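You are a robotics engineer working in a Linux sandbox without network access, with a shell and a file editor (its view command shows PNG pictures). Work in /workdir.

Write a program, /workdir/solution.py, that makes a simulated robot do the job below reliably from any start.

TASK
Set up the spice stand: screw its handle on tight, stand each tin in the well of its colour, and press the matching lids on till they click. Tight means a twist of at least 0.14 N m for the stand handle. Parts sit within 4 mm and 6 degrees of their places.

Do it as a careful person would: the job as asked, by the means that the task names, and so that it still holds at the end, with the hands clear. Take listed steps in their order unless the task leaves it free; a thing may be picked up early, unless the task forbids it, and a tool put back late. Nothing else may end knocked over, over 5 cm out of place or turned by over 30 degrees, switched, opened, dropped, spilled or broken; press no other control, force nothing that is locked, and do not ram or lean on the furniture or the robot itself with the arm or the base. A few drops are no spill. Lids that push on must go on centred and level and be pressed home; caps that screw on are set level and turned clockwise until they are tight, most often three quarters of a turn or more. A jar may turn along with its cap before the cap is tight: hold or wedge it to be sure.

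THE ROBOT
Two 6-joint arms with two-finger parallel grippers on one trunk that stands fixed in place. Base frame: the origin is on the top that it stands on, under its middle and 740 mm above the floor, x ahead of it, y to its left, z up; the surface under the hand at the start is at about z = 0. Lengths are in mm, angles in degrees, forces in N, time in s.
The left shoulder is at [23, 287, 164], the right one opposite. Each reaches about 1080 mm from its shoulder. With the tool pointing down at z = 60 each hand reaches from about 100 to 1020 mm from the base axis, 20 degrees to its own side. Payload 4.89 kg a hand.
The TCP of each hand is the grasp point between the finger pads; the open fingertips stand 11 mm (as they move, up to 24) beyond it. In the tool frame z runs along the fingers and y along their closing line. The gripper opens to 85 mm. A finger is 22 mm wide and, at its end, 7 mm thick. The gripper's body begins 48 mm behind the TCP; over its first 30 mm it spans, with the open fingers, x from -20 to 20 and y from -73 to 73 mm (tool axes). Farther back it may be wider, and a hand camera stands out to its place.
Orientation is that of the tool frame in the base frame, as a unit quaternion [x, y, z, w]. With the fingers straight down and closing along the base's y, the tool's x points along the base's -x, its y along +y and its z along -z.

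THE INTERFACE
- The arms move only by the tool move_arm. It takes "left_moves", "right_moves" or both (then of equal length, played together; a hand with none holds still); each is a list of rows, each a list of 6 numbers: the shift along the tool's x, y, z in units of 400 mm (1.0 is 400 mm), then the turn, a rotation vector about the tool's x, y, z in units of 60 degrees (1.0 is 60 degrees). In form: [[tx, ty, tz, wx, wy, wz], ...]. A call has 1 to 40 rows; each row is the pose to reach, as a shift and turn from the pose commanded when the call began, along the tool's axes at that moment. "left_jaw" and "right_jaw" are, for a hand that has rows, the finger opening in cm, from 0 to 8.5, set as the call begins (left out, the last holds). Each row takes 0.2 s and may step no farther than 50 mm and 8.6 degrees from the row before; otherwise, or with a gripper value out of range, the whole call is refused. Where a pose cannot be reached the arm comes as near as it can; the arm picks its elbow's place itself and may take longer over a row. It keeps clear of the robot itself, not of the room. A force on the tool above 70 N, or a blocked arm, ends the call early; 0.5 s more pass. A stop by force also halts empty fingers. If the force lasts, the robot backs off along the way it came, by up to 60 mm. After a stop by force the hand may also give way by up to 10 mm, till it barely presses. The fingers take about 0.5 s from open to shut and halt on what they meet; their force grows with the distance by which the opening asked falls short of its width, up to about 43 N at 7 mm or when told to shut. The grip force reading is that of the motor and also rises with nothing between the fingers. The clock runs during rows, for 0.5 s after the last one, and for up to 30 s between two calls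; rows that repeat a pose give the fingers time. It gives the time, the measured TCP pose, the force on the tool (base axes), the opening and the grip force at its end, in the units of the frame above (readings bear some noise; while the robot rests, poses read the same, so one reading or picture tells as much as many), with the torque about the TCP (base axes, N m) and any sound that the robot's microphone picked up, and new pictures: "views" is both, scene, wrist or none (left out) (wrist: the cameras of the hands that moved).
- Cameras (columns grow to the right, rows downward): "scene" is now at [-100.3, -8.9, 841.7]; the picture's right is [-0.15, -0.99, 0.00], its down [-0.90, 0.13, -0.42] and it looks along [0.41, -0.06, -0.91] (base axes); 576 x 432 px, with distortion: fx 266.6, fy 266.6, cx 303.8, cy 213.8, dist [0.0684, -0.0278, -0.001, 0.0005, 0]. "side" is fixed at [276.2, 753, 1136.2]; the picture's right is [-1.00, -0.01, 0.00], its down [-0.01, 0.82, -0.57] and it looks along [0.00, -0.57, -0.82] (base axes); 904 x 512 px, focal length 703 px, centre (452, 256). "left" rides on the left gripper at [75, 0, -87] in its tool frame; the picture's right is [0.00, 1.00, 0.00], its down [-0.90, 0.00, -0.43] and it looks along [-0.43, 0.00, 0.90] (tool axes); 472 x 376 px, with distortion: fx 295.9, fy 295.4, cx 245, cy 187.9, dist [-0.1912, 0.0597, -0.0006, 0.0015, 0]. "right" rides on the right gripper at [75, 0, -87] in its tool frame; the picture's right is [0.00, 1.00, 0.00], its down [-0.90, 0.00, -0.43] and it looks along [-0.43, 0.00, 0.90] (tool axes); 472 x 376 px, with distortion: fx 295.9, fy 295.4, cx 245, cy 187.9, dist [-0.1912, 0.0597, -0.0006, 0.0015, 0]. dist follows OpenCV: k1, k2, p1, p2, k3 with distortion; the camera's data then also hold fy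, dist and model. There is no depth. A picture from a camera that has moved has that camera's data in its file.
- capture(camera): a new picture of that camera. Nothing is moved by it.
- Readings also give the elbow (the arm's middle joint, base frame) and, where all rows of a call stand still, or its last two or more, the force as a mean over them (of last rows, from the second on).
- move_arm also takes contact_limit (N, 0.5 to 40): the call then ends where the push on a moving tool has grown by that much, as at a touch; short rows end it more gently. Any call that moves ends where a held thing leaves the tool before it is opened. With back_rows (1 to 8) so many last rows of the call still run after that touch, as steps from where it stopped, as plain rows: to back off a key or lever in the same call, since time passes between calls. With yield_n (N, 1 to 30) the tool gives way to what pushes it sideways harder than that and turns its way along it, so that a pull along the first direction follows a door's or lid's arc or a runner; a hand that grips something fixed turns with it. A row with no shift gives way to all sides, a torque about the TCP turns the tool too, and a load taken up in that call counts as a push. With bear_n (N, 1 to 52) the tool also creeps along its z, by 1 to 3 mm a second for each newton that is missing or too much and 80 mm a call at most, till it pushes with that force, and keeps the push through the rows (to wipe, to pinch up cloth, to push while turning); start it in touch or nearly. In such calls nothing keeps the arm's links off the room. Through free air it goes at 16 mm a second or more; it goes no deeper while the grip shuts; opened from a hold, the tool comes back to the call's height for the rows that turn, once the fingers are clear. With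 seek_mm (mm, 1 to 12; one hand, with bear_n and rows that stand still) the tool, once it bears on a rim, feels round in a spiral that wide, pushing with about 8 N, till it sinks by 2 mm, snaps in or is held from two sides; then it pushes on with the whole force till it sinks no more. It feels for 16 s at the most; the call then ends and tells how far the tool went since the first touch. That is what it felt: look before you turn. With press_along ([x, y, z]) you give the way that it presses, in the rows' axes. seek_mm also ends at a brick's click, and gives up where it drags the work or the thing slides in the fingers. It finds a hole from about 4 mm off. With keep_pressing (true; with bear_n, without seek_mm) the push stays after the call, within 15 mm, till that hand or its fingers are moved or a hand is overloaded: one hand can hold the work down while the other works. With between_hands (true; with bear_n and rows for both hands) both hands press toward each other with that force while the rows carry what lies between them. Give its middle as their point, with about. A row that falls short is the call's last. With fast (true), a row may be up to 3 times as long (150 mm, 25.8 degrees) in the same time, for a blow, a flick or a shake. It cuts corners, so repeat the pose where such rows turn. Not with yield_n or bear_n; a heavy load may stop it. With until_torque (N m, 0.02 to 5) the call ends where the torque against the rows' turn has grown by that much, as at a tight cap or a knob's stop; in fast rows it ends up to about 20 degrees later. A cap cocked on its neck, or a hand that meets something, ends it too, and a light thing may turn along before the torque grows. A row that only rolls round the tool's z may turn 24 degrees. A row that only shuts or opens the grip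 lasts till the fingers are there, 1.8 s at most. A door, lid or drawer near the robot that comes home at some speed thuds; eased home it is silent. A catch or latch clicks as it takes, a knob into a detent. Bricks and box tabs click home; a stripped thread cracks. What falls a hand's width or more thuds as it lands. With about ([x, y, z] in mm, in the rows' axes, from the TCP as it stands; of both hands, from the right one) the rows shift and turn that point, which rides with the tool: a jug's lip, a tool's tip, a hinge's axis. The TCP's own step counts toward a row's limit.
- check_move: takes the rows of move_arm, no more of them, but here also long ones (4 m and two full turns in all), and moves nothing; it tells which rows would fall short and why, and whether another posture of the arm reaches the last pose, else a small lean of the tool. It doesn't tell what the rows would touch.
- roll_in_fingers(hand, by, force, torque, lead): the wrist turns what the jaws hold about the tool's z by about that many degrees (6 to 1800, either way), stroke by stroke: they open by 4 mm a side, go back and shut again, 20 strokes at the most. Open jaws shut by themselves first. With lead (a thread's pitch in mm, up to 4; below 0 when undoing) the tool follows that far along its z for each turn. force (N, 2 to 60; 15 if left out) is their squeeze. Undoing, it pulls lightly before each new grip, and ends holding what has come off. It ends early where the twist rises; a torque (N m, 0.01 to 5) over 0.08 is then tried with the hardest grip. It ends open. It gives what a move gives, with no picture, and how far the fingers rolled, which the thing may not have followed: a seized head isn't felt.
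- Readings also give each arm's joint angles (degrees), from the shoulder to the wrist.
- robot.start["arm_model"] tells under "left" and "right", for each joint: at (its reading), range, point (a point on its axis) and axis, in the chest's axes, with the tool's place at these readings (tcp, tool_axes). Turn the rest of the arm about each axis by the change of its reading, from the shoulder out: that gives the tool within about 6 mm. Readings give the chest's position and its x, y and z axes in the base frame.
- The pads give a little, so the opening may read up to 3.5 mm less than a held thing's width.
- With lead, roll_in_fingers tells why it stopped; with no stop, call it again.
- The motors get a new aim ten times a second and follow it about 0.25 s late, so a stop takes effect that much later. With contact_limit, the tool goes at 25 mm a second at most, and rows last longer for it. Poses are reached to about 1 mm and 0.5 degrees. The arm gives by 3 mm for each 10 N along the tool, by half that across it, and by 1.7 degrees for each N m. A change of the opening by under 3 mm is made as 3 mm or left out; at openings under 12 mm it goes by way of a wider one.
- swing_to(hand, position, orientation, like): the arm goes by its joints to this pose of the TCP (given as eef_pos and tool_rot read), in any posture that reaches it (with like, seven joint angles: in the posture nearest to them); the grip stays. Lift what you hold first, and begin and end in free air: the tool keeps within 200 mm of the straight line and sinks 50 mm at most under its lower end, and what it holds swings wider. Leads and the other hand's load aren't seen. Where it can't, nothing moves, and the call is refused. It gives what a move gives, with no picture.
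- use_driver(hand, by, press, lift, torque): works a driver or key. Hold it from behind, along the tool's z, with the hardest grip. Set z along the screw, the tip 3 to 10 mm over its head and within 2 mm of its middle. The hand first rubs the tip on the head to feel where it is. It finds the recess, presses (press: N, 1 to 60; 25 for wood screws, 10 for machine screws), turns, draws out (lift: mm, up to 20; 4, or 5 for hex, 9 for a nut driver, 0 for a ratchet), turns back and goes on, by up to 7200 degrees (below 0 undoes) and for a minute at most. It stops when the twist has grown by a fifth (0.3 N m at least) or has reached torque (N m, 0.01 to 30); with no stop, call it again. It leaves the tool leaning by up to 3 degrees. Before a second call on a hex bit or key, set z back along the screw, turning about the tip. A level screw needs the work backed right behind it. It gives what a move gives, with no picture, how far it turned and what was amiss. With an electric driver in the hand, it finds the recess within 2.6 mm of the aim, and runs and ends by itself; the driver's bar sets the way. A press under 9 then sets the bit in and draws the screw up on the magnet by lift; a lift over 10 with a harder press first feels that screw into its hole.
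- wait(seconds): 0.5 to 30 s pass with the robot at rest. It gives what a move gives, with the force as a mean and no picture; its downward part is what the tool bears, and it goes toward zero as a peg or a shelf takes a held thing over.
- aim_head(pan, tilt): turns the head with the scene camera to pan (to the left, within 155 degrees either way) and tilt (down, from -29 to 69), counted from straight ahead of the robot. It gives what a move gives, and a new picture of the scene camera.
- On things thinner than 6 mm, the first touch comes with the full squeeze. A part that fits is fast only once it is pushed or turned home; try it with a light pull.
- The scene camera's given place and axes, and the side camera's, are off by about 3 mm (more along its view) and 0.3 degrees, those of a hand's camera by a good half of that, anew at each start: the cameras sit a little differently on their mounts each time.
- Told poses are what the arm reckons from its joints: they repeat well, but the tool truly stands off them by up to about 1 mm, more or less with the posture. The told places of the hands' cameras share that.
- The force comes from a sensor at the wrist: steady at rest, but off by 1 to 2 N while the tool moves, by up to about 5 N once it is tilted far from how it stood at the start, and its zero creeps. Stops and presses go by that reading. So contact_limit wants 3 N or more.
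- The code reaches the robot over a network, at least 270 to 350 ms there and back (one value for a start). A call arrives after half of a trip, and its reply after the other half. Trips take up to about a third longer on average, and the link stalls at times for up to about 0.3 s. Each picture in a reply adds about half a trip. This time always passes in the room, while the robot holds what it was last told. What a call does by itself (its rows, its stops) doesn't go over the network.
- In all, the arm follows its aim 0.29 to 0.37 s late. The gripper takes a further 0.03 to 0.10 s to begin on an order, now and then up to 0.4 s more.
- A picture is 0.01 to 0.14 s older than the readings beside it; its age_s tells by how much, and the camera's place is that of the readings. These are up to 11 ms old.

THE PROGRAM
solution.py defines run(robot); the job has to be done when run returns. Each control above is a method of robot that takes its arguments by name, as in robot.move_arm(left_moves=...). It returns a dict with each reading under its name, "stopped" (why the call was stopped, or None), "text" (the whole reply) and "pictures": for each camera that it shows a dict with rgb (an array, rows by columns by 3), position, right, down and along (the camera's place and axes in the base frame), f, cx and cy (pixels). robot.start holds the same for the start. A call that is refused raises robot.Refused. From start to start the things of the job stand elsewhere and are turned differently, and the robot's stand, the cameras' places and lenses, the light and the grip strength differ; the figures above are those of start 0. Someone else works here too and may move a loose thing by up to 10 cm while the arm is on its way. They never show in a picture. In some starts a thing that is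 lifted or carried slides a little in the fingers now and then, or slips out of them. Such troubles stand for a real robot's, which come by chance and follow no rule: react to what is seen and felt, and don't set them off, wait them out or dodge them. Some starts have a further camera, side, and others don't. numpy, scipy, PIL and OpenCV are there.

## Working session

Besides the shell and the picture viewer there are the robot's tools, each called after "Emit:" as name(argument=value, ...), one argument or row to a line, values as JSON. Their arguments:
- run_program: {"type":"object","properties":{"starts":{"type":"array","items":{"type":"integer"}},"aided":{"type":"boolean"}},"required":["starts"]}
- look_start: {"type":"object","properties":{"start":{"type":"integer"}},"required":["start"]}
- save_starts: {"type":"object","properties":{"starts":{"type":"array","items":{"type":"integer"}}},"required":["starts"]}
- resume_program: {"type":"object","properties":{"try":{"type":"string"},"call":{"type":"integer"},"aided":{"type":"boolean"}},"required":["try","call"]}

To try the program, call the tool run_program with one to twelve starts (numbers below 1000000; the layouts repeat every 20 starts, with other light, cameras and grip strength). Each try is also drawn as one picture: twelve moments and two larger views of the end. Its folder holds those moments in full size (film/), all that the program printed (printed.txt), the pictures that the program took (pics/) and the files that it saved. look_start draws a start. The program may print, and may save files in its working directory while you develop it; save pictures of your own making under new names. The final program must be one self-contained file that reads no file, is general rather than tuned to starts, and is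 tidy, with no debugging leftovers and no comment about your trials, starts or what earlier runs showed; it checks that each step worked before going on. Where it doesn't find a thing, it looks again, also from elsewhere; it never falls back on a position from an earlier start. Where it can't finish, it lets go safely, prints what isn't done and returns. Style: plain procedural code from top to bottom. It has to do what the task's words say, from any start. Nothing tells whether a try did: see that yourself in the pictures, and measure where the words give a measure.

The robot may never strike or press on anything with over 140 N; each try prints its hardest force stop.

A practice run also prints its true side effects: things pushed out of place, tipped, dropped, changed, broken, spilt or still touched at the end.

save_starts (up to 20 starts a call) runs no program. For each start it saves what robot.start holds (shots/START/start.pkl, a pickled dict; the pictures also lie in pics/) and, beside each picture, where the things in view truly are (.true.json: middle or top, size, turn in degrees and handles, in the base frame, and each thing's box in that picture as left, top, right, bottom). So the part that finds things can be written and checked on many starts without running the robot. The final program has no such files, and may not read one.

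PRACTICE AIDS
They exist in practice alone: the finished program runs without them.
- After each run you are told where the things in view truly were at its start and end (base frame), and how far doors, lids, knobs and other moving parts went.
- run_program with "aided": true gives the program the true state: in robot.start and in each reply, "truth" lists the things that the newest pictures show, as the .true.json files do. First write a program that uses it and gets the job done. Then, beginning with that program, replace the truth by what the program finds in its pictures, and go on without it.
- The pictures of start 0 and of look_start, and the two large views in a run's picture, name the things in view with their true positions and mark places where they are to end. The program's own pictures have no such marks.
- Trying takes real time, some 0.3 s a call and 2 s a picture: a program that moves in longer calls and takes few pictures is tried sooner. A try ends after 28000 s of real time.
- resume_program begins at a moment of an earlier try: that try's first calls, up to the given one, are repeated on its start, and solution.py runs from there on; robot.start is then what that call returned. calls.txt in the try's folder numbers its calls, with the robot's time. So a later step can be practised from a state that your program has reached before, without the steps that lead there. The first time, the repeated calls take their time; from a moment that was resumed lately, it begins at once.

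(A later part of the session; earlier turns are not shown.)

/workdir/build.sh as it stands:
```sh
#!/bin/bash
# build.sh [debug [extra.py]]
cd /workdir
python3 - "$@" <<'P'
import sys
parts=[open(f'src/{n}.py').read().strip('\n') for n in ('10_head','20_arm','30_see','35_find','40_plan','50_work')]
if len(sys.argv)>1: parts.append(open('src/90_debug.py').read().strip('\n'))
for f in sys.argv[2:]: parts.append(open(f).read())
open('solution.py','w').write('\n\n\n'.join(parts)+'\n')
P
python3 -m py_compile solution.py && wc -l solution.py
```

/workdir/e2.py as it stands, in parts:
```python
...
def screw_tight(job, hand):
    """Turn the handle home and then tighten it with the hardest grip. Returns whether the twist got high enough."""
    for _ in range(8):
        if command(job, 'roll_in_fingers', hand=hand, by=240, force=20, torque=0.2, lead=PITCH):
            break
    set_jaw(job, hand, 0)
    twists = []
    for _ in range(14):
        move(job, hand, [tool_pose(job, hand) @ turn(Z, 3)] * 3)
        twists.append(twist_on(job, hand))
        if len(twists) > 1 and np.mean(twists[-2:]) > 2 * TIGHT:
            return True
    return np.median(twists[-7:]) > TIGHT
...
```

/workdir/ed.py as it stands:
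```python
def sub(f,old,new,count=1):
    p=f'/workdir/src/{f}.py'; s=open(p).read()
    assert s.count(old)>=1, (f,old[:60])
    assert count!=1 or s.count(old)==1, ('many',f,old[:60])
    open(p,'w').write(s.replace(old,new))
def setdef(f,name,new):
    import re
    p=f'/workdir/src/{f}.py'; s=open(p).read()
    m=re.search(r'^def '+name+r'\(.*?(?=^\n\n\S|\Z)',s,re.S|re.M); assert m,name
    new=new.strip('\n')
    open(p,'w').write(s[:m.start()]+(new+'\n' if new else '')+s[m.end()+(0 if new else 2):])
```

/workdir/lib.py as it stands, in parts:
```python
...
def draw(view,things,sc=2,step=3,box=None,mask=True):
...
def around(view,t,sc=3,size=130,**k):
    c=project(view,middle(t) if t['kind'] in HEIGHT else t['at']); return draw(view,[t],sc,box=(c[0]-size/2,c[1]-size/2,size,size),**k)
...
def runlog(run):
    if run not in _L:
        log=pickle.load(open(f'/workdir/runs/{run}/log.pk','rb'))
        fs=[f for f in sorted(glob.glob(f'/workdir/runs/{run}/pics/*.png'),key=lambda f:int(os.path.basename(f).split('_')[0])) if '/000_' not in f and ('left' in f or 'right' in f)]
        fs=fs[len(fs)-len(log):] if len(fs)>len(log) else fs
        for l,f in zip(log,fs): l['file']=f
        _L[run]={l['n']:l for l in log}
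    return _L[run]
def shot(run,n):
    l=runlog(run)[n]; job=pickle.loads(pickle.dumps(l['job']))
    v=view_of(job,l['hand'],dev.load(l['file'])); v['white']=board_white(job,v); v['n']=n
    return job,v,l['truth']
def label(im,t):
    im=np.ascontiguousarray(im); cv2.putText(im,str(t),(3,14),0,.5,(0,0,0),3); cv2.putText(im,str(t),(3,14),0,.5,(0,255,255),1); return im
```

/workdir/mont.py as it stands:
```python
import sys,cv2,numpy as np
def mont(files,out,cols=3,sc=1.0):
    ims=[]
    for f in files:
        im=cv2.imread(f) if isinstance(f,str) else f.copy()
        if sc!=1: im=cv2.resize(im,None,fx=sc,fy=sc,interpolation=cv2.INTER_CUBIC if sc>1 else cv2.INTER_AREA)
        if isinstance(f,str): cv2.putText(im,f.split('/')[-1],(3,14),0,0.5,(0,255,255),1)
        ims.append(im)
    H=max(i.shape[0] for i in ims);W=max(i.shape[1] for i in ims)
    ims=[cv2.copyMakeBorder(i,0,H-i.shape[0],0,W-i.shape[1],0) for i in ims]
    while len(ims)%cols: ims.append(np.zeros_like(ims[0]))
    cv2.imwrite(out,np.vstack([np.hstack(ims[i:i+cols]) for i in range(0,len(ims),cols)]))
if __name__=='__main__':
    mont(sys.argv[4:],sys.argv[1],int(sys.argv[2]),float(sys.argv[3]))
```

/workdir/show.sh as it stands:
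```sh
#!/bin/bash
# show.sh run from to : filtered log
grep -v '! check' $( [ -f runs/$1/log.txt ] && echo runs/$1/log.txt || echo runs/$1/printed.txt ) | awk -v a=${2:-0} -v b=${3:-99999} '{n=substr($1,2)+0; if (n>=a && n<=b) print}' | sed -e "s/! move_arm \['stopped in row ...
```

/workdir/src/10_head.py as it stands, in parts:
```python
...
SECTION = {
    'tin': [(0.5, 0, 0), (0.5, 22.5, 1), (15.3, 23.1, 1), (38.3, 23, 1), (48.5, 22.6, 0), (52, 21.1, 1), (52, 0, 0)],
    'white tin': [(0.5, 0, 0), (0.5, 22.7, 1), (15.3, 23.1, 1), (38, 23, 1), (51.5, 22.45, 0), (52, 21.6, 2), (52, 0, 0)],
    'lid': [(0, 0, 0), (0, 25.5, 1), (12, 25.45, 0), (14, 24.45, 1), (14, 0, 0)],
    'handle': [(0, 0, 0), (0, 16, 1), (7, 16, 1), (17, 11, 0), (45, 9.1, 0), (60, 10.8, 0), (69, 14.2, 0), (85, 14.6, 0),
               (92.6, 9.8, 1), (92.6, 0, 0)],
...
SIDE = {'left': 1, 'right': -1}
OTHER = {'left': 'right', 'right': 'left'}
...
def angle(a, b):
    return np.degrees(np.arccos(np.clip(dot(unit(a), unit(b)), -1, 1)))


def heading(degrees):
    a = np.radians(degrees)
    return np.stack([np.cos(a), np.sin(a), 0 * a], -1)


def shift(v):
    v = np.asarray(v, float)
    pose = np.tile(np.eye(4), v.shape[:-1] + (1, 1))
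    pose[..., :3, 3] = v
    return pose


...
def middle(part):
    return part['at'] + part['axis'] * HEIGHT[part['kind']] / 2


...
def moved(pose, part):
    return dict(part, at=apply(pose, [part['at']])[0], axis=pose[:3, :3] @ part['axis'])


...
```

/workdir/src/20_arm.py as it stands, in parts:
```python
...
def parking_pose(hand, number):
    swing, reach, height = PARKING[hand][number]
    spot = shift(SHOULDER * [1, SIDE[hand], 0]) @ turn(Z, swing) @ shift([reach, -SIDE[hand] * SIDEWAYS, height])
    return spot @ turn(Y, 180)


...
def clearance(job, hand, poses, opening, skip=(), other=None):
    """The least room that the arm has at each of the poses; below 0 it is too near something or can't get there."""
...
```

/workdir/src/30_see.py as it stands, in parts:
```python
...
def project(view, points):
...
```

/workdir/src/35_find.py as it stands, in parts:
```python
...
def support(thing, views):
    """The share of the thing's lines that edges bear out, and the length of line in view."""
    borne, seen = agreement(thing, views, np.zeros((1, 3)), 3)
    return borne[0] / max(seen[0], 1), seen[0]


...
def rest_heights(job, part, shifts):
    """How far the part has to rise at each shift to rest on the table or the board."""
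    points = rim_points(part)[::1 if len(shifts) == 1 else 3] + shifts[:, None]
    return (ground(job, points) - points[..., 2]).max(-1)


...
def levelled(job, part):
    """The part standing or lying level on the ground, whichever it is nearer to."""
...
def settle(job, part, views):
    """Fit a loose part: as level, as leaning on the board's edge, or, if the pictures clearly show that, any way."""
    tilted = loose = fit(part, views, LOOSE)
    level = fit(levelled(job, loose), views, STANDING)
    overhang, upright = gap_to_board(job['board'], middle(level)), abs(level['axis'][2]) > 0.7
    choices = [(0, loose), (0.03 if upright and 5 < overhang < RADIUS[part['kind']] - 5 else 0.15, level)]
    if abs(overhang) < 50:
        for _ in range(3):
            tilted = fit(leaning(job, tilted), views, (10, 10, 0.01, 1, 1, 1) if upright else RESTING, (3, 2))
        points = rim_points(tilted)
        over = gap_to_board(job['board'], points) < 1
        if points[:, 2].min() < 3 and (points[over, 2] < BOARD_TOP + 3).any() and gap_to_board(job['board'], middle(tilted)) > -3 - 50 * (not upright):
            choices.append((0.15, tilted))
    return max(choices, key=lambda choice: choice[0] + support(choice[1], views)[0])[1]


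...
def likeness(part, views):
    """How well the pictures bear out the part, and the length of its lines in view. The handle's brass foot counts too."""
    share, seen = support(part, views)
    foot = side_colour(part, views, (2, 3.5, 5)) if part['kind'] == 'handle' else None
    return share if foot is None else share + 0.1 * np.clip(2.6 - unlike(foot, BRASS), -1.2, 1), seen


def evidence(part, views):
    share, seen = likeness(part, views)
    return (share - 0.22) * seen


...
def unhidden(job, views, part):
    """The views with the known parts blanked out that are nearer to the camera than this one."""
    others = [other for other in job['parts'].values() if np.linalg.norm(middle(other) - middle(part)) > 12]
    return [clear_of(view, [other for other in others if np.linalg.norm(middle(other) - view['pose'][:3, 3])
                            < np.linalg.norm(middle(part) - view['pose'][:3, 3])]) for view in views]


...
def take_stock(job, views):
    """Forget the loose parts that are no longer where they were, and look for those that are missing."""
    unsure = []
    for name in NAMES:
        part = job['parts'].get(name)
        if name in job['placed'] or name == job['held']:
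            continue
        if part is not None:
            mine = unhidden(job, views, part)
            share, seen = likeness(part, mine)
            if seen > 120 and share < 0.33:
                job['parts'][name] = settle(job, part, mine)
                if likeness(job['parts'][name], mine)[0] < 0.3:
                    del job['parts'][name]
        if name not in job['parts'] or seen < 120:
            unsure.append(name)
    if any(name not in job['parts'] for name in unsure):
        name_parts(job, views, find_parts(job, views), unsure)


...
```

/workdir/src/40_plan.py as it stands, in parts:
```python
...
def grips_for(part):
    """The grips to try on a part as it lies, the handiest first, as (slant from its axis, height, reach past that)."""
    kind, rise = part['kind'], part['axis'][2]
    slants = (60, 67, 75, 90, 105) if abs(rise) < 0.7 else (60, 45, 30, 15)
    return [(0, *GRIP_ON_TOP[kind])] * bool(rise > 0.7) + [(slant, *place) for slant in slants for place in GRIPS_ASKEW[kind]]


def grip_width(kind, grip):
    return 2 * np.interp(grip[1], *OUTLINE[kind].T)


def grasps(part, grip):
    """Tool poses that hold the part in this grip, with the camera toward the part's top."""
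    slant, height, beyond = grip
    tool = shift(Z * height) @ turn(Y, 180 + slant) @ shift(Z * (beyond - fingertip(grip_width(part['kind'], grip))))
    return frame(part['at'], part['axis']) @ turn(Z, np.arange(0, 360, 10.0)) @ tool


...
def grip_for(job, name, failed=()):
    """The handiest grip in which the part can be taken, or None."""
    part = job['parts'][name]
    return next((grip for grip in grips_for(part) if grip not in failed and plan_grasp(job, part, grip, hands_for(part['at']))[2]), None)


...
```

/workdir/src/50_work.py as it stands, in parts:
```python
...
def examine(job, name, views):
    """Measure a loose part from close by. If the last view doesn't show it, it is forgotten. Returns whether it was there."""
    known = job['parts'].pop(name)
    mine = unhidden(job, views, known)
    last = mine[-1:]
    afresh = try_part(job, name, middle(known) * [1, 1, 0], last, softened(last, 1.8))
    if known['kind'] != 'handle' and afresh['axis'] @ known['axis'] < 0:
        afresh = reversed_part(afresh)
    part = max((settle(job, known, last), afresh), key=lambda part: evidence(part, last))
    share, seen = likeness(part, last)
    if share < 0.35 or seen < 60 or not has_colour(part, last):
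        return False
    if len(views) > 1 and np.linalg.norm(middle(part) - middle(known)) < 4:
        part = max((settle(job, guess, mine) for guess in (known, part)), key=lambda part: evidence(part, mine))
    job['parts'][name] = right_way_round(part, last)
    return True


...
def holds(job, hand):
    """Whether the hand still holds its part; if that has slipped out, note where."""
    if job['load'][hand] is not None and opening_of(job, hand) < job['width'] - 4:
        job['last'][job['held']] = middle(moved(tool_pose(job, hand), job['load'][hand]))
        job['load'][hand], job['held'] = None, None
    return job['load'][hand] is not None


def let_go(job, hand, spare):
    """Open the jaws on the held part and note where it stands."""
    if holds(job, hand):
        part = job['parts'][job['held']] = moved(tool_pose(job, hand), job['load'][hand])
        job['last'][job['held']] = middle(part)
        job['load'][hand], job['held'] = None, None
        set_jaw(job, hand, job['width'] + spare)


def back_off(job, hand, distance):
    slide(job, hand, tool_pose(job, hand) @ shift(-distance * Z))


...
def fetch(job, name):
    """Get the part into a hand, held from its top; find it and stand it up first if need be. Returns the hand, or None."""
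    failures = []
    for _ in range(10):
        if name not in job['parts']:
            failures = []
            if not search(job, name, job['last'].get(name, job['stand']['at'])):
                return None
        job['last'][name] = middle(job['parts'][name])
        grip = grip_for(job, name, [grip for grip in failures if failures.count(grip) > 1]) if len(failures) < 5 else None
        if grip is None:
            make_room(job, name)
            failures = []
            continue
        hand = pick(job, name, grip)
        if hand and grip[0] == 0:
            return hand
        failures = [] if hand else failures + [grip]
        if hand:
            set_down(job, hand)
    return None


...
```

```bash
cd /workdir && ./show.sh 027_start58 | head -70; cat src/b1.py src/b2.py; cat mkresume.py
```

```text
[1 0s] TRUTH true [435.0,-298.0,25.0] 91 grip None
[4 113s] examine handle True [436.1,-298.5,25.0] tilt 90,0.78 true [435.0,-298.0,25.0] 91
[10 126s] examine handle True [421.8,-305.0,25.0] tilt 90,0.77 true [420.0,-304.0,25.0] 91
[10 126s] DRAW CLEAR handle [421.8,-305.0,25.0] tilt 90 true [420.0,-304.0,25.0] 91
[13 129s] examine handle True [421.4,-305.1,25.0] tilt 90,0.79 true [420.0,-304.0,25.0] 91
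[19 142s] examine handle True [411.4,-312.0,25.0] tilt 90,0.74 true [410.0,-311.0,25.0] 91
[19 142s] DRAW CLEAR handle [411.4,-312.0,25.0] tilt 90 true [410.0,-311.0,25.0] 91
[24 150s] examine red tin True [114.3,115.1,23.0] tilt 90,0.63 true [113.0,115.0,23.0] 90
[30 162s] examine red tin True [136.4,115.4,23.9] tilt 88,0.61 true [137.0,115.0,23.0] 90
[30 162s] DRAW CLEAR red tin [136.4,115.4,23.9] tilt 88 true [137.0,115.0,23.0] 90
[35 170s] examine white lid True [403.6,-212.1,17.0] tilt 0,0.58 true [403.0,-212.0,17.0] 0
[41 182s] examine white lid True [412.5,-200.0,17.0] tilt 0,0.67 true [412.0,-200.0,17.0] 0
[41 182s] DRAW CLEAR white lid [412.5,-200.0,17.0] tilt 0 true [412.0,-200.0,17.0] 0
[46 190s] examine black tin True [389.8,115.7,36.0] tilt 0,0.66 true [390.0,116.0,36.0] 0
[52 201s] examine black tin True [418.6,99.2,36.0] tilt 0,0.61 true [419.0,99.0,36.0] 0
[52 201s] DRAW CLEAR black tin [418.6,99.2,36.0] tilt 0 true [419.0,99.0,36.0] 0
[57 209s] examine handle True [411.2,-312.0,25.0] tilt 90,0.74 true [410.0,-311.0,25.0] 91
[59 212s] examine handle True [411.3,-311.8,25.0] tilt 90,0.72 true [410.0,-311.0,25.0] 91
[64 220s] pick handle 60 right 20.5 44
[72 235s] set down [ 388. -441. 94.]
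[75 240s] examine handle True [400.5,-376.0,56.5] tilt 0,0.6 true [399.0,-375.0,57.0] 0
[77 243s] examine handle True [400.3,-375.7,56.5] tilt 0,0.6 true [399.0,-375.0,57.0] 0
[82 251s] pick handle 0 right 28.0 
[82 251s] == FETCH right
[89 263s] short 0.7 off [ 0.2 -0.6] F [0.5,0.7,-2.2]
[90 263s] short 0.9 off [ 0.4 -0.7] F [0.5,0.7,-2.2]
[97 374s] ! roll_in_fingers [fingers rolled: 106.0,stopped: the twist at the wrist rose to the torque asked for] [311.2,-48.0,124.8] F [0.5,0.4,0.6] Mz 0.05 w 42.0
[99 377s] twist 0.27
[100 379s] twist 0.25
[101 381s] twist 0.47
[104 384s] in place handle True [311.6,-49.1,83.0] tilt 0 0.52 true [311.0,-48.0,83.0] 0
[104 384s] == put_on handle True
[104 384s] == PUT True
[104 384s] cpu 7 real 599 {capture: 22,36,check_move: 13,12,move_arm: 64,285,roll_in_fingers: 5,260}
def _go(job):
    names = [c + ' lid' for c in ('white', 'green', 'black')]
    for name in names: job['last'][name] = middle(job['parts'].pop(name))
    for name in names:
        hand = fetch(job, name); _say('== FETCH', name, hand, _tr(name))
        if hand: set_down(job, hand)
def _go(job):
    job['parts']['handle'] = {'kind': 'handle', 'name': 'handle', 'axis': unit(np.array([.34, .94, 0]))}
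    job['parts']['handle']['at'] = np.array([436., -299, 25]) - 46.5 * job['parts']['handle']['axis']
    look(job, 'right'); _say('TRUTH', _tr('handle'), 'grip', grip_for(job, 'handle'))
    for k in range(2): draw_clear(job, 'handle')
    draw_clear(job, 'red tin'); draw_clear(job, 'white lid'); draw_clear(job, 'black tin')
    hand = fetch(job, 'handle'); _say('== FETCH', hand)
    _say('== PUT', put_on(job, hand, 'handle'))
"""mkresume.py run n body.py -> src/exp_r.py: restores the job as of picture/state n, then runs body's _go(job)"""
import sys,pickle,base64,os,zlib,json
import numpy as np
run,n,body=sys.argv[1],int(sys.argv[2]),sys.argv[3]
f=f'runs/{run}/state_{n}.pk'
job=pickle.load(open(f,'rb'))['job'] if os.path.exists(f) else {l['n']:l for l in pickle.load(open(f'runs/{run}/log.pk','rb'))}[n]['job']
s=base64.b64encode(zlib.compress(pickle.dumps(job))).decode()
open('src/exp_r.py','w').write(open(body).read()+f'''
def _experiment(robot):
    import base64, zlib
    job = pickle.loads(zlib.decompress(base64.b64decode({s!r})))
    job['robot'] = robot
    job['now'] = robot.start if 'left_eef_pos' in robot.start else robot.wait(seconds=0.5)
    _go(job)
''')
os.system('./build.sh debug src/exp_r.py')
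```

```bash
cd /workdir && ./show.sh 026_start55 | grep -n -i -E 'white|DRAW|set down|MAKE|NAMING|SEARCH' | head -60; cat lib.py
```

```text
1:[6 336s] NAMING 2 10 missing [green lid]
2:[6 336s] SEARCH white lid True [372.9,-169.3,17.0] tilt 0 true [370.0,-167.0,17.0] 180
3:[9 344s] examine white lid True [373.0,-168.1,17.0] tilt 180,0.44 true [370.0,-167.0,17.0] 180
4:[9 344s] NAMING 2 11 missing [green lid]
5:[9 344s] pick white lid 0 FAILED 50.2 
6:[12 350s] examine white lid True [370.8,-170.3,12.3] tilt 3,0.42 true [370.0,-167.0,17.0] 180
7:[12 350s] NAMING 3 8 missing []
8:[12 350s] pick white lid 60 FAILED 50.2 17
9:[15 360s] examine white lid True [372.8,-168.1,17.0] tilt 0,0.66 true [370.0,-167.0,17.0] 180
10:[17 362s] examine white lid True [373.0,-167.9,17.0] tilt 0,0.65 true [370.0,-167.0,17.0] 180
12:[22 369s] pick white lid 15 right 50.5 17
13:[30 382s] set down [ 380. -178. 112.]
14:[33 387s] examine white lid True [371.5,-172.8,17.0] tilt 0,0.55 true [369.0,-172.0,17.0] 180
15:[39 400s] examine white lid True [387.4,-166.1,17.0] tilt 180,0.37 true [386.0,-164.0,17.0] 180
16:[39 400s] DRAW CLEAR white lid [387.4,-166.1,17.0] tilt 180 true [386.0,-164.0,17.0] 180
17:[39 400s] MAKE ROOM white lid
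18:[42 404s] examine white lid True [386.1,-169.2,10.9] tilt 177,0.59 true [386.0,-164.0,17.0] 180
19:[42 404s] pick white lid 60 FAILED 50.5 17
20:[45 410s] examine white lid True [385.8,-168.2,17.0] tilt 180,0.47 true [386.0,-164.0,17.0] 180
21:[51 421s] examine white lid True [397.5,-150.9,7.4] tilt 171,0.7 true [393.0,-154.0,17.0] 180
22:[51 421s] DRAW CLEAR white lid [397.5,-150.9,7.4] tilt 171 true [393.0,-154.0,17.0] 180
23:[51 421s] MAKE ROOM white lid
24:[54 424s] examine white lid True [398.6,-151.8,17.0] tilt 180,0.51 true [393.0,-154.0,17.0] 180
25:[60 435s] examine white lid True [383.2,-162.5,17.0] tilt 180,0.53 true [385.0,-160.0,17.0] 180
26:[60 435s] DRAW CLEAR white lid [383.2,-162.5,17.0] tilt 180 true [385.0,-160.0,17.0] 180
27:[60 435s] MAKE ROOM white lid
28:[63 439s] examine white lid True [385.6,-160.6,17.0] tilt 180,0.63 true [385.0,-160.0,17.0] 180
29:[65 441s] examine white lid True [385.8,-160.6,17.0] tilt 180,0.66 true [385.0,-160.0,17.0] 180
31:[70 449s] pick white lid 60 right 50.5 17
33:[77 464s] set down [ 365. -222. 100.]
34:[81 472s] examine white lid True [371.9,-178.4,35.5] tilt 90,0.67 true [371.0,-178.0,35.0] 90
35:[83 474s] examine white lid True [372.0,-178.4,35.5] tilt 90,0.65 true [371.0,-178.0,35.0] 90
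37:[88 481s] pick white lid 60 right 50.2 17
39:[97 500s] set down [ 408. -120. 66.]
40:[100 506s] examine white lid True [379.0,-174.1,17.0] tilt 0,0.66 true [377.0,-174.0,17.0] 0
41:[106 516s] examine white lid True [383.5,-171.8,17.0] tilt 0,0.72 true [382.0,-172.0,17.0] 0
42:[106 516s] DRAW CLEAR white lid [383.5,-171.8,17.0] tilt 0 true [382.0,-172.0,17.0] 0
43:[106 516s] MAKE ROOM white lid
44:[106 516s] == FETCH white lid None true [382.0,-172.0,17.0] 0
51:[126 551s] set down [ 475. -386. 89.]
54:[132 562s] NAMING 0 9 missing [purple tin]
57:[146 591s] set down [ 467. -478. 56.]
59:[149 596s] NAMING 0 12 missing [purple tin]
61:[151 598s] NAMING 0 12 missing [purple tin]
64:[164 617s] set down [ 499. -425. 84.]
66:[167 622s] NAMING 0 11 missing [purple tin]
68:[169 624s] NAMING 0 12 missing [purple tin]
71:[173 630s] NAMING 0 12 missing [purple tin]
73:[175 636s] NAMING 0 12 missing [purple tin]
76:[187 663s] set down [ 155. -159. 101.]
78:[191 671s] NAMING 0 12 missing [purple tin]
80:[193 676s] NAMING 1 12 missing [purple tin]
84:[206 700s] set down [ 187. -112. 66.]
86:[209 704s] NAMING 0 11 missing [purple tin]
88:[211 708s] NAMING 0 11 missing [purple tin]
91:[224 727s] set down [ 199. -174. 93.]
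import json,glob,sys,time,os
import dev
from mont import mont
SRC=['10_head','20_arm','30_see','35_find','40_plan','50_work']
for _f in SRC:
    if os.path.exists(f'/workdir/src/{_f}.py'): exec(compile(open(f'/workdir/src/{_f}.py').read(),_f,'exec'))
def fake_job():
    now={}
    job={'now':now,'mount':{h:np.eye(4) for h in SIDE},'clutter':[],'parts':{},'stand':None,'board':None,'leaflet':None,'placed':set(),'held':None,'load':dict.fromkeys(SIDE),'last':{}}
    for h in SIDE: set_pose(job,h,shift(SHOULDER*[1,SIDE[h],0])@turn(Z,25 if h=='left' else -15)@shift([380,-134*SIDE[h],370])@turn(Y,180),85.2)
    return job
def set_pose(job,h,P,w):
    job['now'][h+'_eef_pos']=P[:3,3]; job['now'][h+'_tool_rot']=Rotation.from_matrix(P[:3,:3]).as_quat(); job['now'][h+'_gripper_width']=w
def file_view(job,f,w=85.2):
    h='left' if 'left' in os.path.basename(f) else 'right'
    job['now'][h+'_gripper_width']=w
    v=view_of(job,h,dev.load(f)); v['file']=f; return v
def dataset(s):
    d=f'/workdir/runs/009_start{s}' if s<10 else f'/workdir/runs/010_start{s+20}'
    log=json.load(open(d+'/log.json')); fs=[f for f in sorted(glob.glob(d+'/pics/*.png')) if '000_' not in f]
    job=fake_job(); views=[]; T={}
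    for l,f in zip(log,fs):
        if l['hand']=='right': set_pose(job,'left',shift(SHOULDER*[1,1,0])@turn(Z,25)@shift([380,-134,330])@turn(Y,180),85)
        v=file_view(job,f,l['w']); v['reading']=np.array(l['pose']); views.append(v)
        for t in l['truth']: T[t['name']]=t
    return job,views,T
def draw(view,things,sc=2,step=3,box=None,mask=True):
    im=view['rgb'][...,::-1].copy()
    if mask: im[view['clear']==0]=im[view['clear']==0]*.6+[70,0,0]
    im=cv2.resize(np.clip(im,0,255).astype(np.uint8),None,fx=sc,fy=sc,interpolation=cv2.INTER_CUBIC)
    for t in things:
        P=lines_of(t,view,step)[0]
        for p in (project(view,P)+.5)*sc-.5:
            cv2.circle(im,tuple((p*16).round().astype(int)),12,(255,255,0),-1,cv2.LINE_AA,4)
    if box is not None:
        x,y,w,h=[int(b*sc) for b in box]; im=cv2.copyMakeBorder(im,400,400,400,400,0)[max(y+400,0):y+400+h,max(x+400,0):x+400+w]
    return im
def around(view,t,sc=3,size=130,**k):
    c=project(view,middle(t) if t['kind'] in HEIGHT else t['at']); return draw(view,[t],sc,box=(c[0]-size/2,c[1]-size/2,size,size),**k)
def true_stand(T):
    return {'kind':'stand','at':np.array(T['spice stand']['centre'],float)-20*Z,'axis':Z,'yaw':T['spice stand']['yaw']+180}
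def rms(views,thing):
    m,w=[np.concatenate(a) for a in zip(*(measure(v,thing,2)[3:] for v in views))]
    return np.sqrt((w*np.minimum(m*m,1)).sum()/w.sum())
def ringmap(pairs,hs,rs,test=None):
    """mean edge strength on circles (h,r); pairs of (view,pose); test(out,eye)->bool picks the arc"""
    tot=np.zeros((len(hs),len(rs))); n=np.zeros_like(tot)
    out=heading(np.arange(0,360,4.))
    for v,pose in pairs:
        eye=(v['pose'][:3,3]-pose[:3,3])@pose[:3,:3]
        o=out[test(out,eye)] if test else out
        if not len(o): continue
        P=hs[:,None,None,None]*Z+rs[None,:,None,None]*o
        A=unit(np.cross(np.cross(Z,o),P-eye))
        px=project(v,apply(pose,P.reshape(-1,3))).reshape(P.shape[:-1]+(2,)); nn=unit(project(v,apply(pose,(P+A).reshape(-1,3))).reshape(px.shape)-px)
        s=sample(v['slopes'],px); ov=s[...,:3]*nn[...,:1]+s[...,3:]*nn[...,1:]
        st=np.sqrt(np.maximum(2*dot(ov,ov)-dot(s,s),0)); c=sample(v['clear'],px)
        tot+=(c*st/(st+15)).sum(-1); n+=c.sum(-1)
    return tot/np.maximum(n,1)
def heat(m,hs,rs,sc,title=''):
    im=cv2.applyColorMap((255*m/m.max()).astype(np.uint8)[::-1],cv2.COLORMAP_TURBO); im=cv2.resize(im,None,fx=sc,fy=sc,interpolation=cv2.INTER_NEAREST)
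    for i,h in enumerate(hs):
        if abs(h-round(h/2)*2)<1e-6: y=int((len(hs)-1-i+.5)*sc); cv2.line(im,(0,y),(im.shape[1],y),(90,90,90),1); cv2.putText(im,'%d'%round(h),(0,y),0,.4,(255,255,255))
    for i,r in enumerate(rs):
        if abs(r-round(r/2)*2)<1e-6: x=int((i+.5)*sc); cv2.line(im,(x,0),(x,im.shape[0]),(90,90,90),1); cv2.putText(im,'%d'%round(r),(x,im.shape[0]-3),0,.4,(255,255,255))
    cv2.putText(im,title,(25,12),0,.45,(255,255,255)); return im
def calibrated(s):
    job,V,T=dataset(s)
    for h,vs in (('left',V[2:6]),('right',V[8:12])):
        job['stand']=true_stand(T); job['stand']=calibrate(job,h,vs)
    for v in V: v['pose']=v['told']@job['mount'][v['hand']]
    return job,V,T
def short(n): return n.replace(' spice tin',' tin').replace(' tin lid',' lid').replace('stand handle','handle')
def true_parts(T):
    return {short(n):{'kind':short(n).split()[-1],'c':np.array(t['centre'],float),'tilt':t['tilt'],'yaw_':t['yaw']} for n,t in T.items() if short(n).split()[-1] in HEIGHT}
def upright(p): return {'kind':p['kind'],'at':p['c']-Z*HEIGHT[p['kind']]/2,'axis':Z}
FLAT=[10,10,.01,.001,.001,.001]
def surveyed(s):
    job,V,T=calibrated(s); S=V[:3]+V[6:9]
    job['board']=b=find_flat('board',(340,0,0),S,96,160,np.arange(-6,7,2.))
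    job['leaflet']=dict(find_flat('leaflet',b['at']+188*X,S,16,160,np.arange(-9,10,3.)),half=210)
    job['white']={h:np.full(3,190.) for h in SIDE}
    for v in V: v['white']=board_white(job,v)
    job['clutter']=find_cloth(job,on_the_table(job,S,[]))
    return job,V,T
import pickle
_L={}
def runlog(run):
    if run not in _L:
        log=pickle.load(open(f'/workdir/runs/{run}/log.pk','rb'))
        fs=[f for f in sorted(glob.glob(f'/workdir/runs/{run}/pics/*.png'),key=lambda f:int(os.path.basename(f).split('_')[0])) if '/000_' not in f and ('left' in f or 'right' in f)]
        fs=fs[len(fs)-len(log):] if len(fs)>len(log) else fs
        for l,f in zip(log,fs): l['file']=f
        _L[run]={l['n']:l for l in log}
    return _L[run]
def shot(run,n):
    l=runlog(run)[n]; job=pickle.loads(pickle.dumps(l['job']))
    v=view_of(job,l['hand'],dev.load(l['file'])); v['white']=board_white(job,v); v['n']=n
    return job,v,l['truth']
def label(im,t):
    im=np.ascontiguousarray(im); cv2.putText(im,str(t),(3,14),0,.5,(0,0,0),3); cv2.putText(im,str(t),(3,14),0,.5,(0,255,255),1); return im
```

```bash
cd /workdir && cat > /tmp/a.py <<'E'
exec(open('lib.py').read())
np.set_printoptions(suppress=True,precision=1)
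job,v,T=shot('026_start55',100)
print('stand',job['stand']['at'],job['placed'])
for n,p in job['parts'].items(): print(n,middle(p),round(angle(p['axis'],Z)))
part=job['parts']['white lid']
print(grip_for(job,'white lid'))
for g in grips_for(part):
    poses=grasps(part,g)
    for hand in SIDE:
        w=grip_width('lid',g)
        r=[clearance(job,hand,p,o,['white lid'],parking_pose(OTHER[hand],0)) for p,o in [(poses,w+10),(poses,w),(poses@shift(-25*Z),w+10),(poses@shift(-75*Z),w+10)]]
        print(g,hand,np.min(r,0).max(), [x.max() for x in r])
im=draw(v,[part]); cv2.imwrite('v/a.png',im)
E
python3 /tmp/a.py
```

```text
stand [305.7  12.4  10. ] set()
yellow tin [403.9 390.   30.4] 13
red tin [242.7 164.2  36. ] 0
purple tin [305.4 192.9  36. ] 0
black tin [365.9 199.3  36. ] 0
green tin [433.7 311.1  36. ] 0
white tin [166.2 237.8  36. ] 0
red lid [ 297.9 -249.1   17. ] 180
yellow lid [ 501.5 -575.1   25. ] 90
purple lid [ 401.1 -275.7   34.8] 90
black lid [ 220.5 -145.7   17. ] 0
green lid [ 495.5 -431.6    7. ] 0
handle [ 327.5 -447.7   15. ] 90
white lid [ 375.4 -174.8   11.5] 0
None
(0, 8, 5.5) left -4.538257579464061 [np.float64(-2.3795043608141278), np.float64(-4.538257579464061), np.float64(53.21425621464819), np.float64(74.08161008198122)]
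(0, 8, 5.5) right -4.538257579464061 [np.float64(-2.3795043608141278), np.float64(-4.538257579464061), np.float64(53.21425621464819), np.float64(74.08161008198122)]
(60, 17, 8) left -3.2255329645645183 [np.float64(-2.1691820736048015), np.float64(-3.2255329645645183), np.float64(3.9316078071916305), np.float64(18.218507521867497)]
(60, 17, 8) right -3.2255329645645183 [np.float64(-2.1691820736048015), np.float64(-3.2255329645645183), np.float64(4.154749700817096), np.float64(18.218507521867497)]
(45, 17, 8) left -3.015054143585072 [np.float64(-1.49207574292398), np.float64(-3.015054143585072), np.float64(26.74735325553877), np.float64(41.935319273801724)]
(45, 17, 8) right -3.015054143585072 [np.float64(-1.49207574292398), np.float64(-3.015054143585072), np.float64(25.086963757748492), np.float64(36.23588071967242)]
(30, 17, 8) left -2.0734193101923104 [np.float64(-0.14015872136891616), np.float64(-2.015727659811372), np.float64(52.02644470518534), np.float64(60.24606941080072)]
(30, 17, 8) right -2.015727659811372 [np.float64(-0.14015872136891616), np.float64(-2.015727659811372), np.float64(45.70516302913093), np.float64(53.80732921505735)]
(15, 17, 8) left -0.2882259778272278 [np.float64(47.613658215994846), np.float64(-0.2882259778272278), np.float64(56.73170059432898), np.float64(78.47367366501246)]
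(15, 17, 8) right -0.2882259778272278 [np.float64(47.613658215994846), np.float64(-0.2882259778272278), np.float64(56.73170059432898), np.float64(74.9925059205824)]
```

```bash
cd /workdir && cat > /tmp/a.py <<'E'
exec(open('lib.py').read())
np.set_printoptions(suppress=True,precision=2)
cases=[]
for run in ('026_start55','025_start55','025_start42'):
    if not os.path.exists(f'runs/{run}/log.pk'): continue
    for n,l in runlog(run).items():
        for name,t in l['truth'].items():
            if name.endswith('lid') and t['tilt']>170 and l['job']['held'] is None:
                P=np.array(l['job']['now'][l['hand']+'_eef_pos'])
                if np.linalg.norm(P-t['centre'])<110: cases.append((run,n,name))
print(len(cases))
ims=[]
for run,n,name in cases:
    job,v,T=shot(run,n); c=np.array(T[name]['centre'],float)
    out=[]
    for sec in ([(0,0,0),(0,25.5,1)],[(0,0,0),(0,23.2,1),(0,25.5,1)],[(0,0,0),(0,22.6,1),(0,25.5,1)]):
        SECTION['lid']=sec+[(12, 25.45, 0), (14, 24.45, 1), (14, 0, 0)]
        p={'kind':'lid','name':name,'at':c+7*Z,'axis':-Z}
        q=settle(job,p,[v]); out.append((round(support(q,[v])[0],2),(middle(q)-c).round(1).tolist()))
    print(run,n,name,out)
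    ims.append(around(v,q,2,170,mask=False))
mont(ims[:15],'v/a.png',5)
E
python3 /tmp/a.py | sed 's/np.float64//g'
```

```text
34
026_start55 9 white lid [((0.77), [2.0, -0.4, 0.0]), ((0.72), [2.0, -0.3, 0.0]), ((0.7), [1.9, -0.3, 0.0])]
026_start55 12 white lid [((0.63), [1.2, -0.5, 0.0]), ((0.67), [1.2, -0.5, -0.0]), ((0.64), [1.2, -0.4, 0.0])]
026_start55 15 white lid [((0.81), [1.9, -0.4, -0.0]), ((0.73), [2.0, -0.5, -0.0]), ((0.74), [1.8, -0.3, 0.0])]
026_start55 17 white lid [((0.84), [2.0, -0.5, 0.0]), ((0.76), [2.0, -0.5, 0.0]), ((0.74), [1.8, -0.4, 0.0])]
026_start55 33 white lid [((0.74), [1.2, -0.6, 0.0]), ((0.75), [1.2, -0.5, 0.0]), ((0.71), [1.0, -0.6, 0.0])]
026_start55 39 white lid [((0.71), [0.8, -0.8, -0.0]), ((0.69), [0.8, -0.8, -0.0]), ((0.67), [0.7, -0.8, 0.0])]
026_start55 42 white lid [((0.6), [0.3, -0.7, 0.0]), ((0.63), [0.3, -0.7, -0.0]), ((0.61), [0.2, -0.5, 0.0])]
026_start55 45 white lid [((0.72), [0.7, -0.6, -0.0]), ((0.72), [0.7, -0.5, -0.0]), ((0.72), [0.5, -0.6, -0.0])]
026_start55 51 white lid [((0.72), [0.8, -0.6, 0.0]), ((0.74), [0.8, -0.5, 0.0]), ((0.7), [0.7, -0.5, 0.0])]
026_start55 54 white lid [((0.75), [0.9, -0.7, 0.0]), ((0.72), [0.9, -0.7, 0.0]), ((0.67), [0.8, -0.7, 0.0])]
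026_start55 60 white lid [((0.7), [1.2, -0.3, 0.0]), ((0.71), [1.3, -0.3, 0.0]), ((0.69), [1.1, -0.2, 0.0])]
026_start55 63 white lid [((0.63), [0.6, -0.6, 0.0]), ((0.67), [0.6, -0.6, -0.0]), ((0.63), [0.5, -0.4, 0.0])]
026_start55 65 white lid [((0.7), [0.8, -0.6, 0.0]), ((0.72), [0.8, -0.6, 0.0]), ((0.64), [0.8, -0.5, 0.0])]
026_start55 109 green lid [((0.83), [1.6, -0.7, 0.0]), ((0.7), [1.8, -0.8, 0.0]), ((0.72), [1.7, -0.7, 0.0])]
026_start55 112 green lid [((0.87), [1.8, -1.3, -0.0]), ((0.71), [1.9, -1.2, -0.0]), ((0.71), [1.8, -1.3, -0.0])]
026_start55 114 green lid [((0.88), [1.9, -1.4, -0.0]), ((0.71), [1.9, -1.4, -0.0]), ((0.72), [1.9, -1.3, -0.0])]
026_start55 167 black lid [((0.79), [0.9, -1.1, -0.0]), ((0.58), [0.9, -1.1, -0.0]), ((0.58), [0.9, -1.1, -0.0])]
026_start55 169 black lid [((0.79), [1.0, -1.2, -0.0]), ((0.64), [0.9, -1.2, -0.0]), ((0.61), [1.0, -1.2, -0.0])]
026_start55 173 red lid [((0.78), [2.2, -2.0, -0.0]), ((0.44), [1.3, 0.2, 0.0]), ((0.49), [1.0, 0.8, 0.0])]
026_start55 173 black lid [((0.67), [1.5, -1.4, -0.0]), ((0.55), [1.5, -1.4, -0.0]), ((0.53), [1.5, -1.4, -0.0])]
026_start55 175 red lid [((0.0), [0.0, 0.0, 0.0]), ((0.0), [0.0, 0.0, 0.0]), ((0.0), [0.0, 0.0, 0.0])]
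026_start55 175 black lid [((0.66), [1.3, -1.1, -0.0]), ((0.59), [1.4, -1.1, -0.0]), ((0.5), [1.4, -1.1, -0.0])]
025_start55 9 white lid [((0.78), [2.0, -0.6, 0.0]), ((0.73), [2.0, -0.5, -0.0]), ((0.73), [1.8, -0.5, 0.0])]
025_start55 11 white lid [((0.81), [1.9, -0.4, 0.0]), ((0.75), [1.9, -0.3, 0.0]), ((0.67), [1.8, -0.4, 0.0])]
025_start55 33 green lid [((0.85), [1.9, -0.9, 0.0]), ((0.71), [1.9, -1.0, 0.0]), ((0.73), [1.8, -0.9, 0.0])]
025_start55 35 green lid [((0.86), [1.9, -0.7, 0.0]), ((0.74), [2.0, -0.9, 0.0]), ((0.75), [1.8, -0.6, 0.0])]
025_start55 51 red lid [((0.83), [1.3, -0.9, -0.0]), ((0.66), [1.6, -0.8, -0.0]), ((0.72), [1.4, -0.9, -0.0])]
025_start55 54 red lid [((0.78), [1.1, -0.1, -0.0]), ((0.62), [1.6, -0.8, -0.0]), ((0.63), [1.5, -0.4, -0.0])]
025_start55 54 white lid [((0.77), [0.9, 1.2, 1.3]), ((0.68), [1.3, 0.5, 0.0]), ((0.66), [1.1, 0.7, -0.0])]
025_start55 56 red lid [((0.83), [1.0, -0.7, -0.0]), ((0.64), [1.1, -0.7, -0.0]), ((0.7), [1.1, -0.7, -0.0])]
025_start55 56 white lid [((0.78), [-1.1, 2.2, 0.0]), ((0.74), [-1.7, 2.7, 0.0]), ((0.74), [-0.5, 1.7, -0.0])]
025_start55 147 white lid [((0.67), [0.9, 0.8, 0.0]), ((0.64), [0.8, 0.8, 0.0]), ((0.55), [0.7, 0.8, 0.0])]
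025_start55 181 black lid [((0.8), [0.7, -1.2, -0.0]), ((0.6), [0.7, -1.1, -0.0]), ((0.6), [0.7, -1.1, -0.0])]
025_start55 183 black lid [((0.82), [0.9, -1.1, -0.0]), ((0.68), [0.9, -1.1, -0.0]), ((0.65), [0.9, -1.1, -0.0])]
```

```bash
cd /workdir && cat > e10.py <<'E'
exec(open('ed.py').read())
sub('src/50_work.py',"""    part = max((settle(job, known, last), afresh), key=lambda part: evidence(part, last))
""","""    guesses = [known] + [moved(shift(3.5 * way), afresh) for way in heading(np.arange(0, 360, 60))]
    part = max([afresh] + [settle(job, guess, last) for guess in guesses], key=lambda part: evidence(part, last))
""")
sub('src/35_find.py',"""    choices = [(0, loose), (0.03""","""    sunk = np.clip(rest_heights(job, loose, np.zeros((1, 3)))[0] - 1.5, 0, 5)
    choices = [(-0.03 * sunk, loose), (0.03""")
sub('src/50_work.py',"""    if holds(job, hand):
        let_go(job, hand, 14)
        back_off(job, hand, 60)
""","""    if holds(job, hand):
        name = job['held']
        let_go(job, hand, 14)
        job['parts'][name] = levelled(job, job['parts'][name])
        back_off(job, hand, 60)
""")
E
cat > t_ex.py <<'E'
exec(open('lib.py').read())
from multiprocessing import Pool
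np.set_printoptions(suppress=True,precision=1)
def one(c):
    run,n,name=c
    job,v,T=shot(run,n); c=np.array(T[name]['centre'],float); t=time.time()
    ok=examine(job,name,[v])
    if not ok: return (run,n,name,99,0,0,0)
    p=job['parts'][name]
    return (run,n,name,round(float(np.linalg.norm(middle(p)-c)),1),round(float(angle(p['axis'],Z)-T[name]['tilt'])),round(float(likeness(p,unhidden(job,[v],p))[0]),2),time.time()-t)
cases=[]
for run in sys.argv[1:]:
    for n,l in runlog(run).items():
        j=l['job']
        for name,t in l['truth'].items():
            if name in j['parts'] and name not in j['placed'] and j['held'] is None:
                P=np.array(j['now'][l['hand']+'_eef_pos']); z=Rotation.from_quat(j['now'][l['hand']+'_tool_rot']).as_matrix()[:,2]
                d=np.array(t['centre'])-P
                if np.linalg.norm(d)<120 and np.linalg.norm(np.cross(d,z))<25: cases.append((run,n,name))
with Pool(8) as p: R=p.map(one,cases)
print(len(R),'median',np.median([r[3] for r in R]),'time',np.mean([r[6] for r in R]))
for r in R:
    if r[3]>3 or abs(r[4])>6: print(r[:6])
E
nproc; python3 t_ex.py 026_start55 $(cd runs; ls -d 018_*) | tail -40; python3 e10.py; echo NEW; python3 t_ex.py 026_start55 $(cd runs; ls -d 018_*) | tail -40
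```

```text
2
276 median 1.1 time 0.3588389780210412
('026_start55', 9, 'white lid', 3.1, 0, 0.44)
('026_start55', 12, 'white lid', 5.9, -177, 0.42)
('026_start55', 15, 'white lid', 3.0, -180, 0.66)
('026_start55', 17, 'white lid', 3.2, -180, 0.64)
('026_start55', 33, 'white lid', 2.7, -180, 0.55)
('026_start55', 42, 'white lid', 8.0, -3, 0.59)
('026_start55', 45, 'white lid', 4.2, 0, 0.47)
('026_start55', 51, 'white lid', 11.0, -9, 0.7)
('026_start55', 54, 'white lid', 6.0, 0, 0.51)
('026_start55', 60, 'white lid', 3.1, 0, 0.53)
('026_start55', 109, 'green lid', 5.8, -3, 0.56)
('026_start55', 167, 'black lid', 2.1, -174, 0.78)
NEW
276 median 1.1 time 0.36577808338662854
('026_start55', 9, 'white lid', 3.1, 0, 0.44)
('026_start55', 12, 'white lid', 5.9, -177, 0.42)
('026_start55', 15, 'white lid', 3.0, -180, 0.66)
('026_start55', 17, 'white lid', 3.2, -180, 0.64)
('026_start55', 33, 'white lid', 2.7, -180, 0.55)
('026_start55', 42, 'white lid', 8.0, -3, 0.59)
('026_start55', 45, 'white lid', 4.2, 0, 0.47)
('026_start55', 51, 'white lid', 11.0, -9, 0.7)
('026_start55', 54, 'white lid', 6.0, 0, 0.51)
('026_start55', 60, 'white lid', 3.1, 0, 0.53)
('026_start55', 109, 'green lid', 5.8, -3, 0.56)
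('026_start55', 167, 'black lid', 2.1, -174, 0.78)Traceback (most recent call last):
  File "/workdir/e10.py", line 2, in <module>
    sub('src/50_work.py',"""    part = max((settle(job, known, last), afresh), key=lambda part: evidence(part, last))
    ~~~^^^^^^^^^^^^^^^^^^^^^^^^^^^^^^^^^^^^^^^^^^^^^^^^^^^^^^^^^^^^^^^^^^^^^^^^^^^^^^^^^^^^^^^^^^^^^^^^^^^^^^^^^^^^^^
    ""","""    guesses = [known] + [moved(shift(3.5 * way), afresh) for way in heading(np.arange(0, 360, 60))]
    ^^^^^^^^^^^^^^^^^^^^^^^^^^^^^^^^^^^^^^^^^^^^^^^^^^^^^^^^^^^^^^^^^^^^^^^^^^^^^^^^^^^^^^^^^^^^^^^^^^^^^^^^^^
        part = max([afresh] + [settle(job, guess, last) for guess in guesses], key=lambda part: evidence(part, last))
        ^^^^^^^^^^^^^^^^^^^^^^^^^^^^^^^^^^^^^^^^^^^^^^^^^^^^^^^^^^^^^^^^^^^^^^^^^^^^^^^^^^^^^^^^^^^^^^^^^^^^^^^^^^^^^
    """)
    ^^^^
  File "<string>", line 2, in sub
FileNotFoundError: [Errno 2] No such file or directory: '/workdir/src/src/50_work.py.py'
```

```bash
cd /workdir && sed -i "s#'src/\([0-9]*_[a-z]*\)\.py'#'\1'#" e10.py && python3 e10.py && python3 t_ex.py 026_start55 025_start55 $(cd runs; ls -d 018_*) | tail -40
```

```text
297 median 1.1 time 0.6245017075779462
('026_start55', 9, 'white lid', 3.2, 0, 0.44)
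('026_start55', 15, 'white lid', 3.0, -180, 0.66)
('026_start55', 17, 'white lid', 3.2, -180, 0.64)
('026_start55', 33, 'white lid', 3.0, -178, 0.72)
('026_start55', 109, 'green lid', 5.8, -3, 0.56)
('026_start55', 167, 'black lid', 2.1, -174, 0.78)
('026_start55', 173, 'black lid', 8.4, -12, 0.65)
('025_start55', 9, 'white lid', 3.2, 0, 0.45)
('025_start55', 11, 'white lid', 3.1, 0, 0.42)
('025_start55', 33, 'green lid', 3.4, 0, 0.65)
('025_start55', 35, 'green lid', 3.6, 0, 0.6)
```

```bash
cd /workdir && cat > /tmp/a.py <<'E'
exec(open('lib.py').read())
np.set_printoptions(suppress=True,precision=2)
ims=[]
for run,n,name in [('026_start55',9,'white lid'),('026_start55',15,'white lid'),('026_start55',33,'white lid'),('026_start55',109,'green lid'),('026_start55',167,'black lid'),('026_start55',173,'black lid'),('026_start55',100,'white lid'),('026_start55',65,'white lid')]:
    job,v,T=shot(run,n); c=np.array(T[name]['centre'],float)
    examine(job,name,[v]); q=job['parts'][name]
    eye=v['pose'][:3,3]-middle(q)
    ims.append(label(around(v,q,2,160,mask=False),f"{n} {angle(eye,Z):.0f} {angle(q['axis'],Z):.0f}"))
mont(ims,'v/a.png',4)
E
python3 /tmp/a.py
```

```text
(no output)
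```

View /workdir/v/a.png

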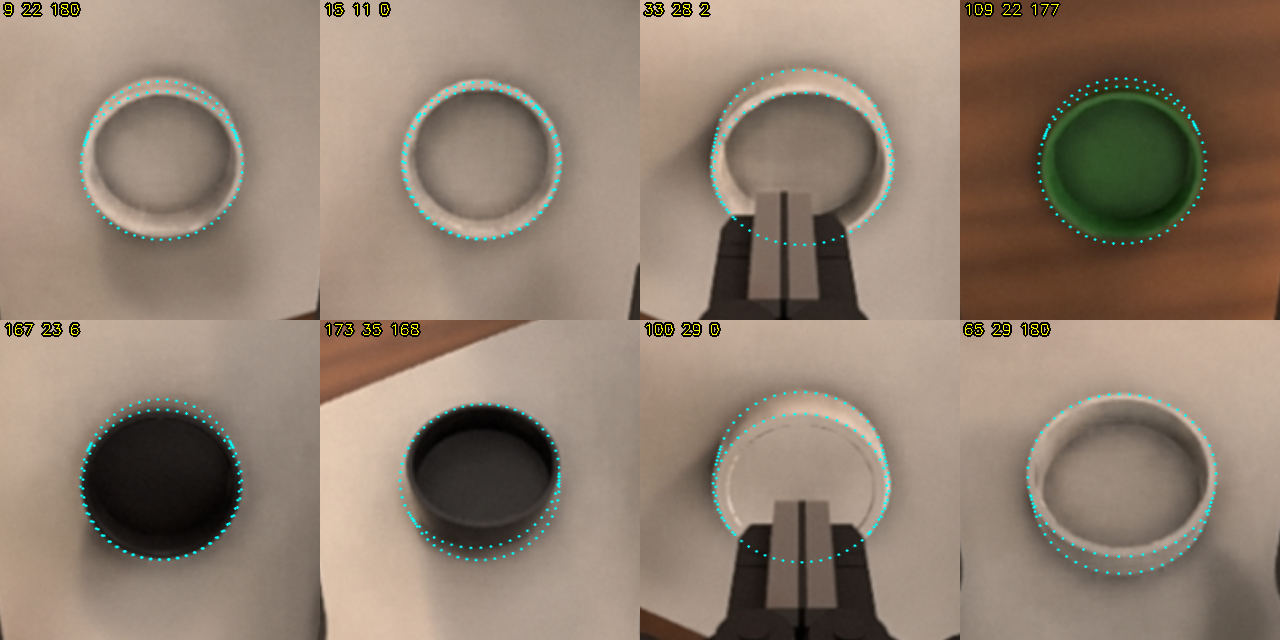

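```bash
cd /workdir && cat > /tmp/a.py <<'E'
exec(open('lib.py').read())
np.set_printoptions(suppress=True,precision=2)
ims=[]
from multiprocessing import Pool
def one(c):
    run,n=c
    job,v,T=shot(run,n); out=[]
    if job['held'] or not job['stand'] or len(job['parts'])<10: return out
    for name,p in job['parts'].items():
        if name in job['placed'] or name not in T: continue
        mine=unhidden(job,[v],p); share,seen=likeness(p,mine)
        d=np.linalg.norm(middle(p)-T[name]['centre'])
        if seen>120 and share<.33:
            q=settle(job,p,mine); s2=likeness(q,mine)[0]
            eye=v['pose'][:3,3]-middle(p)
            out.append((run,n,name,round(d),round(float(share),2),round(float(s2),2),round(seen),round(np.linalg.norm(eye)),round(angle(eye,Z)),project(v,middle(p)).round().tolist()))
    return out
cases=[(run,n) for run in ['026_start55']+[os.path.basename(d) for d in glob.glob('runs/018_*')] for n in runlog(run)]
with Pool(2) as p: R=sum(p.map(one,cases),[])
for r in R:
    if r[5]<.36: print(r)
print(len(R),len(cases))
E
python3 /tmp/a.py
```

```text
('026_start55', 12, 'handle', 235, 0.05, -0.06, 273, 270, 52, [59.0, 151.0])
('026_start55', 106, 'white lid', 16, 0.15, 0.32, 212, 205, 19, [249.0, 153.0])
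('026_start55', 132, 'purple tin', 1, 0.28, 0.3, 267, 796, 85, [179.0, 329.0])
('018_start41', 92, 'white tin', 0, 0.2, 0.29, 221, 469, 56, [455.0, 289.0])
('018_start41', 321, 'white lid', 11, 0.18, 0.28, 213, 200, 23, [244.0, 172.0])
('018_start58', 160, 'white tin', 2, 0.19, 0.28, 165, 274, 43, [455.0, 11.0])
('018_start58', 180, 'white tin', 13, -0.01, 0.01, 275, 224, 32, [420.0, 99.0])
('018_start58', 182, 'white tin', 1, 0.3, 0.33, 228, 191, 37, [458.0, 87.0])
('018_start55', 165, 'red tin', 79, -0.01, 0.01, 318, 171, 27, [243.0, 194.0])
('018_start55', 169, 'red lid', 565, -0.11, -0.09, 141, 332, 19, [338.0, 212.0])
('018_start55', 172, 'red lid', 565, -0.06, -0.07, 201, 334, 31, [413.0, 214.0])
('018_start42', 107, 'white tin', 89, -0.02, -0.01, 278, 169, 27, [247.0, 197.0])
36 835
```

```bash
cd /workdir && cat > e11.py <<'E'
exec(open('ed.py').read())
sub('35_find',"""                job['parts'][name] = settle(job, part, mine)
                if likeness(job['parts'][name], mine)[0] < 0.3:
                    del job['parts'][name]
""","""                nearby = settle(job, part, mine)
                share = likeness(nearby, mine)[0]
                if share > 0.35:
                    job['parts'][name] = nearby
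                elif share < 0.2:
                    job['last'][name] = middle(job['parts'].pop(name))
""")
sub('50_work',"""    for _ in range(10):
        if name not in job['parts']:""","""    for _ in range(14):
        if name not in job['parts']:""")
E
python3 e11.py && ./build.sh debug
```

```text
1844 solution.py
```

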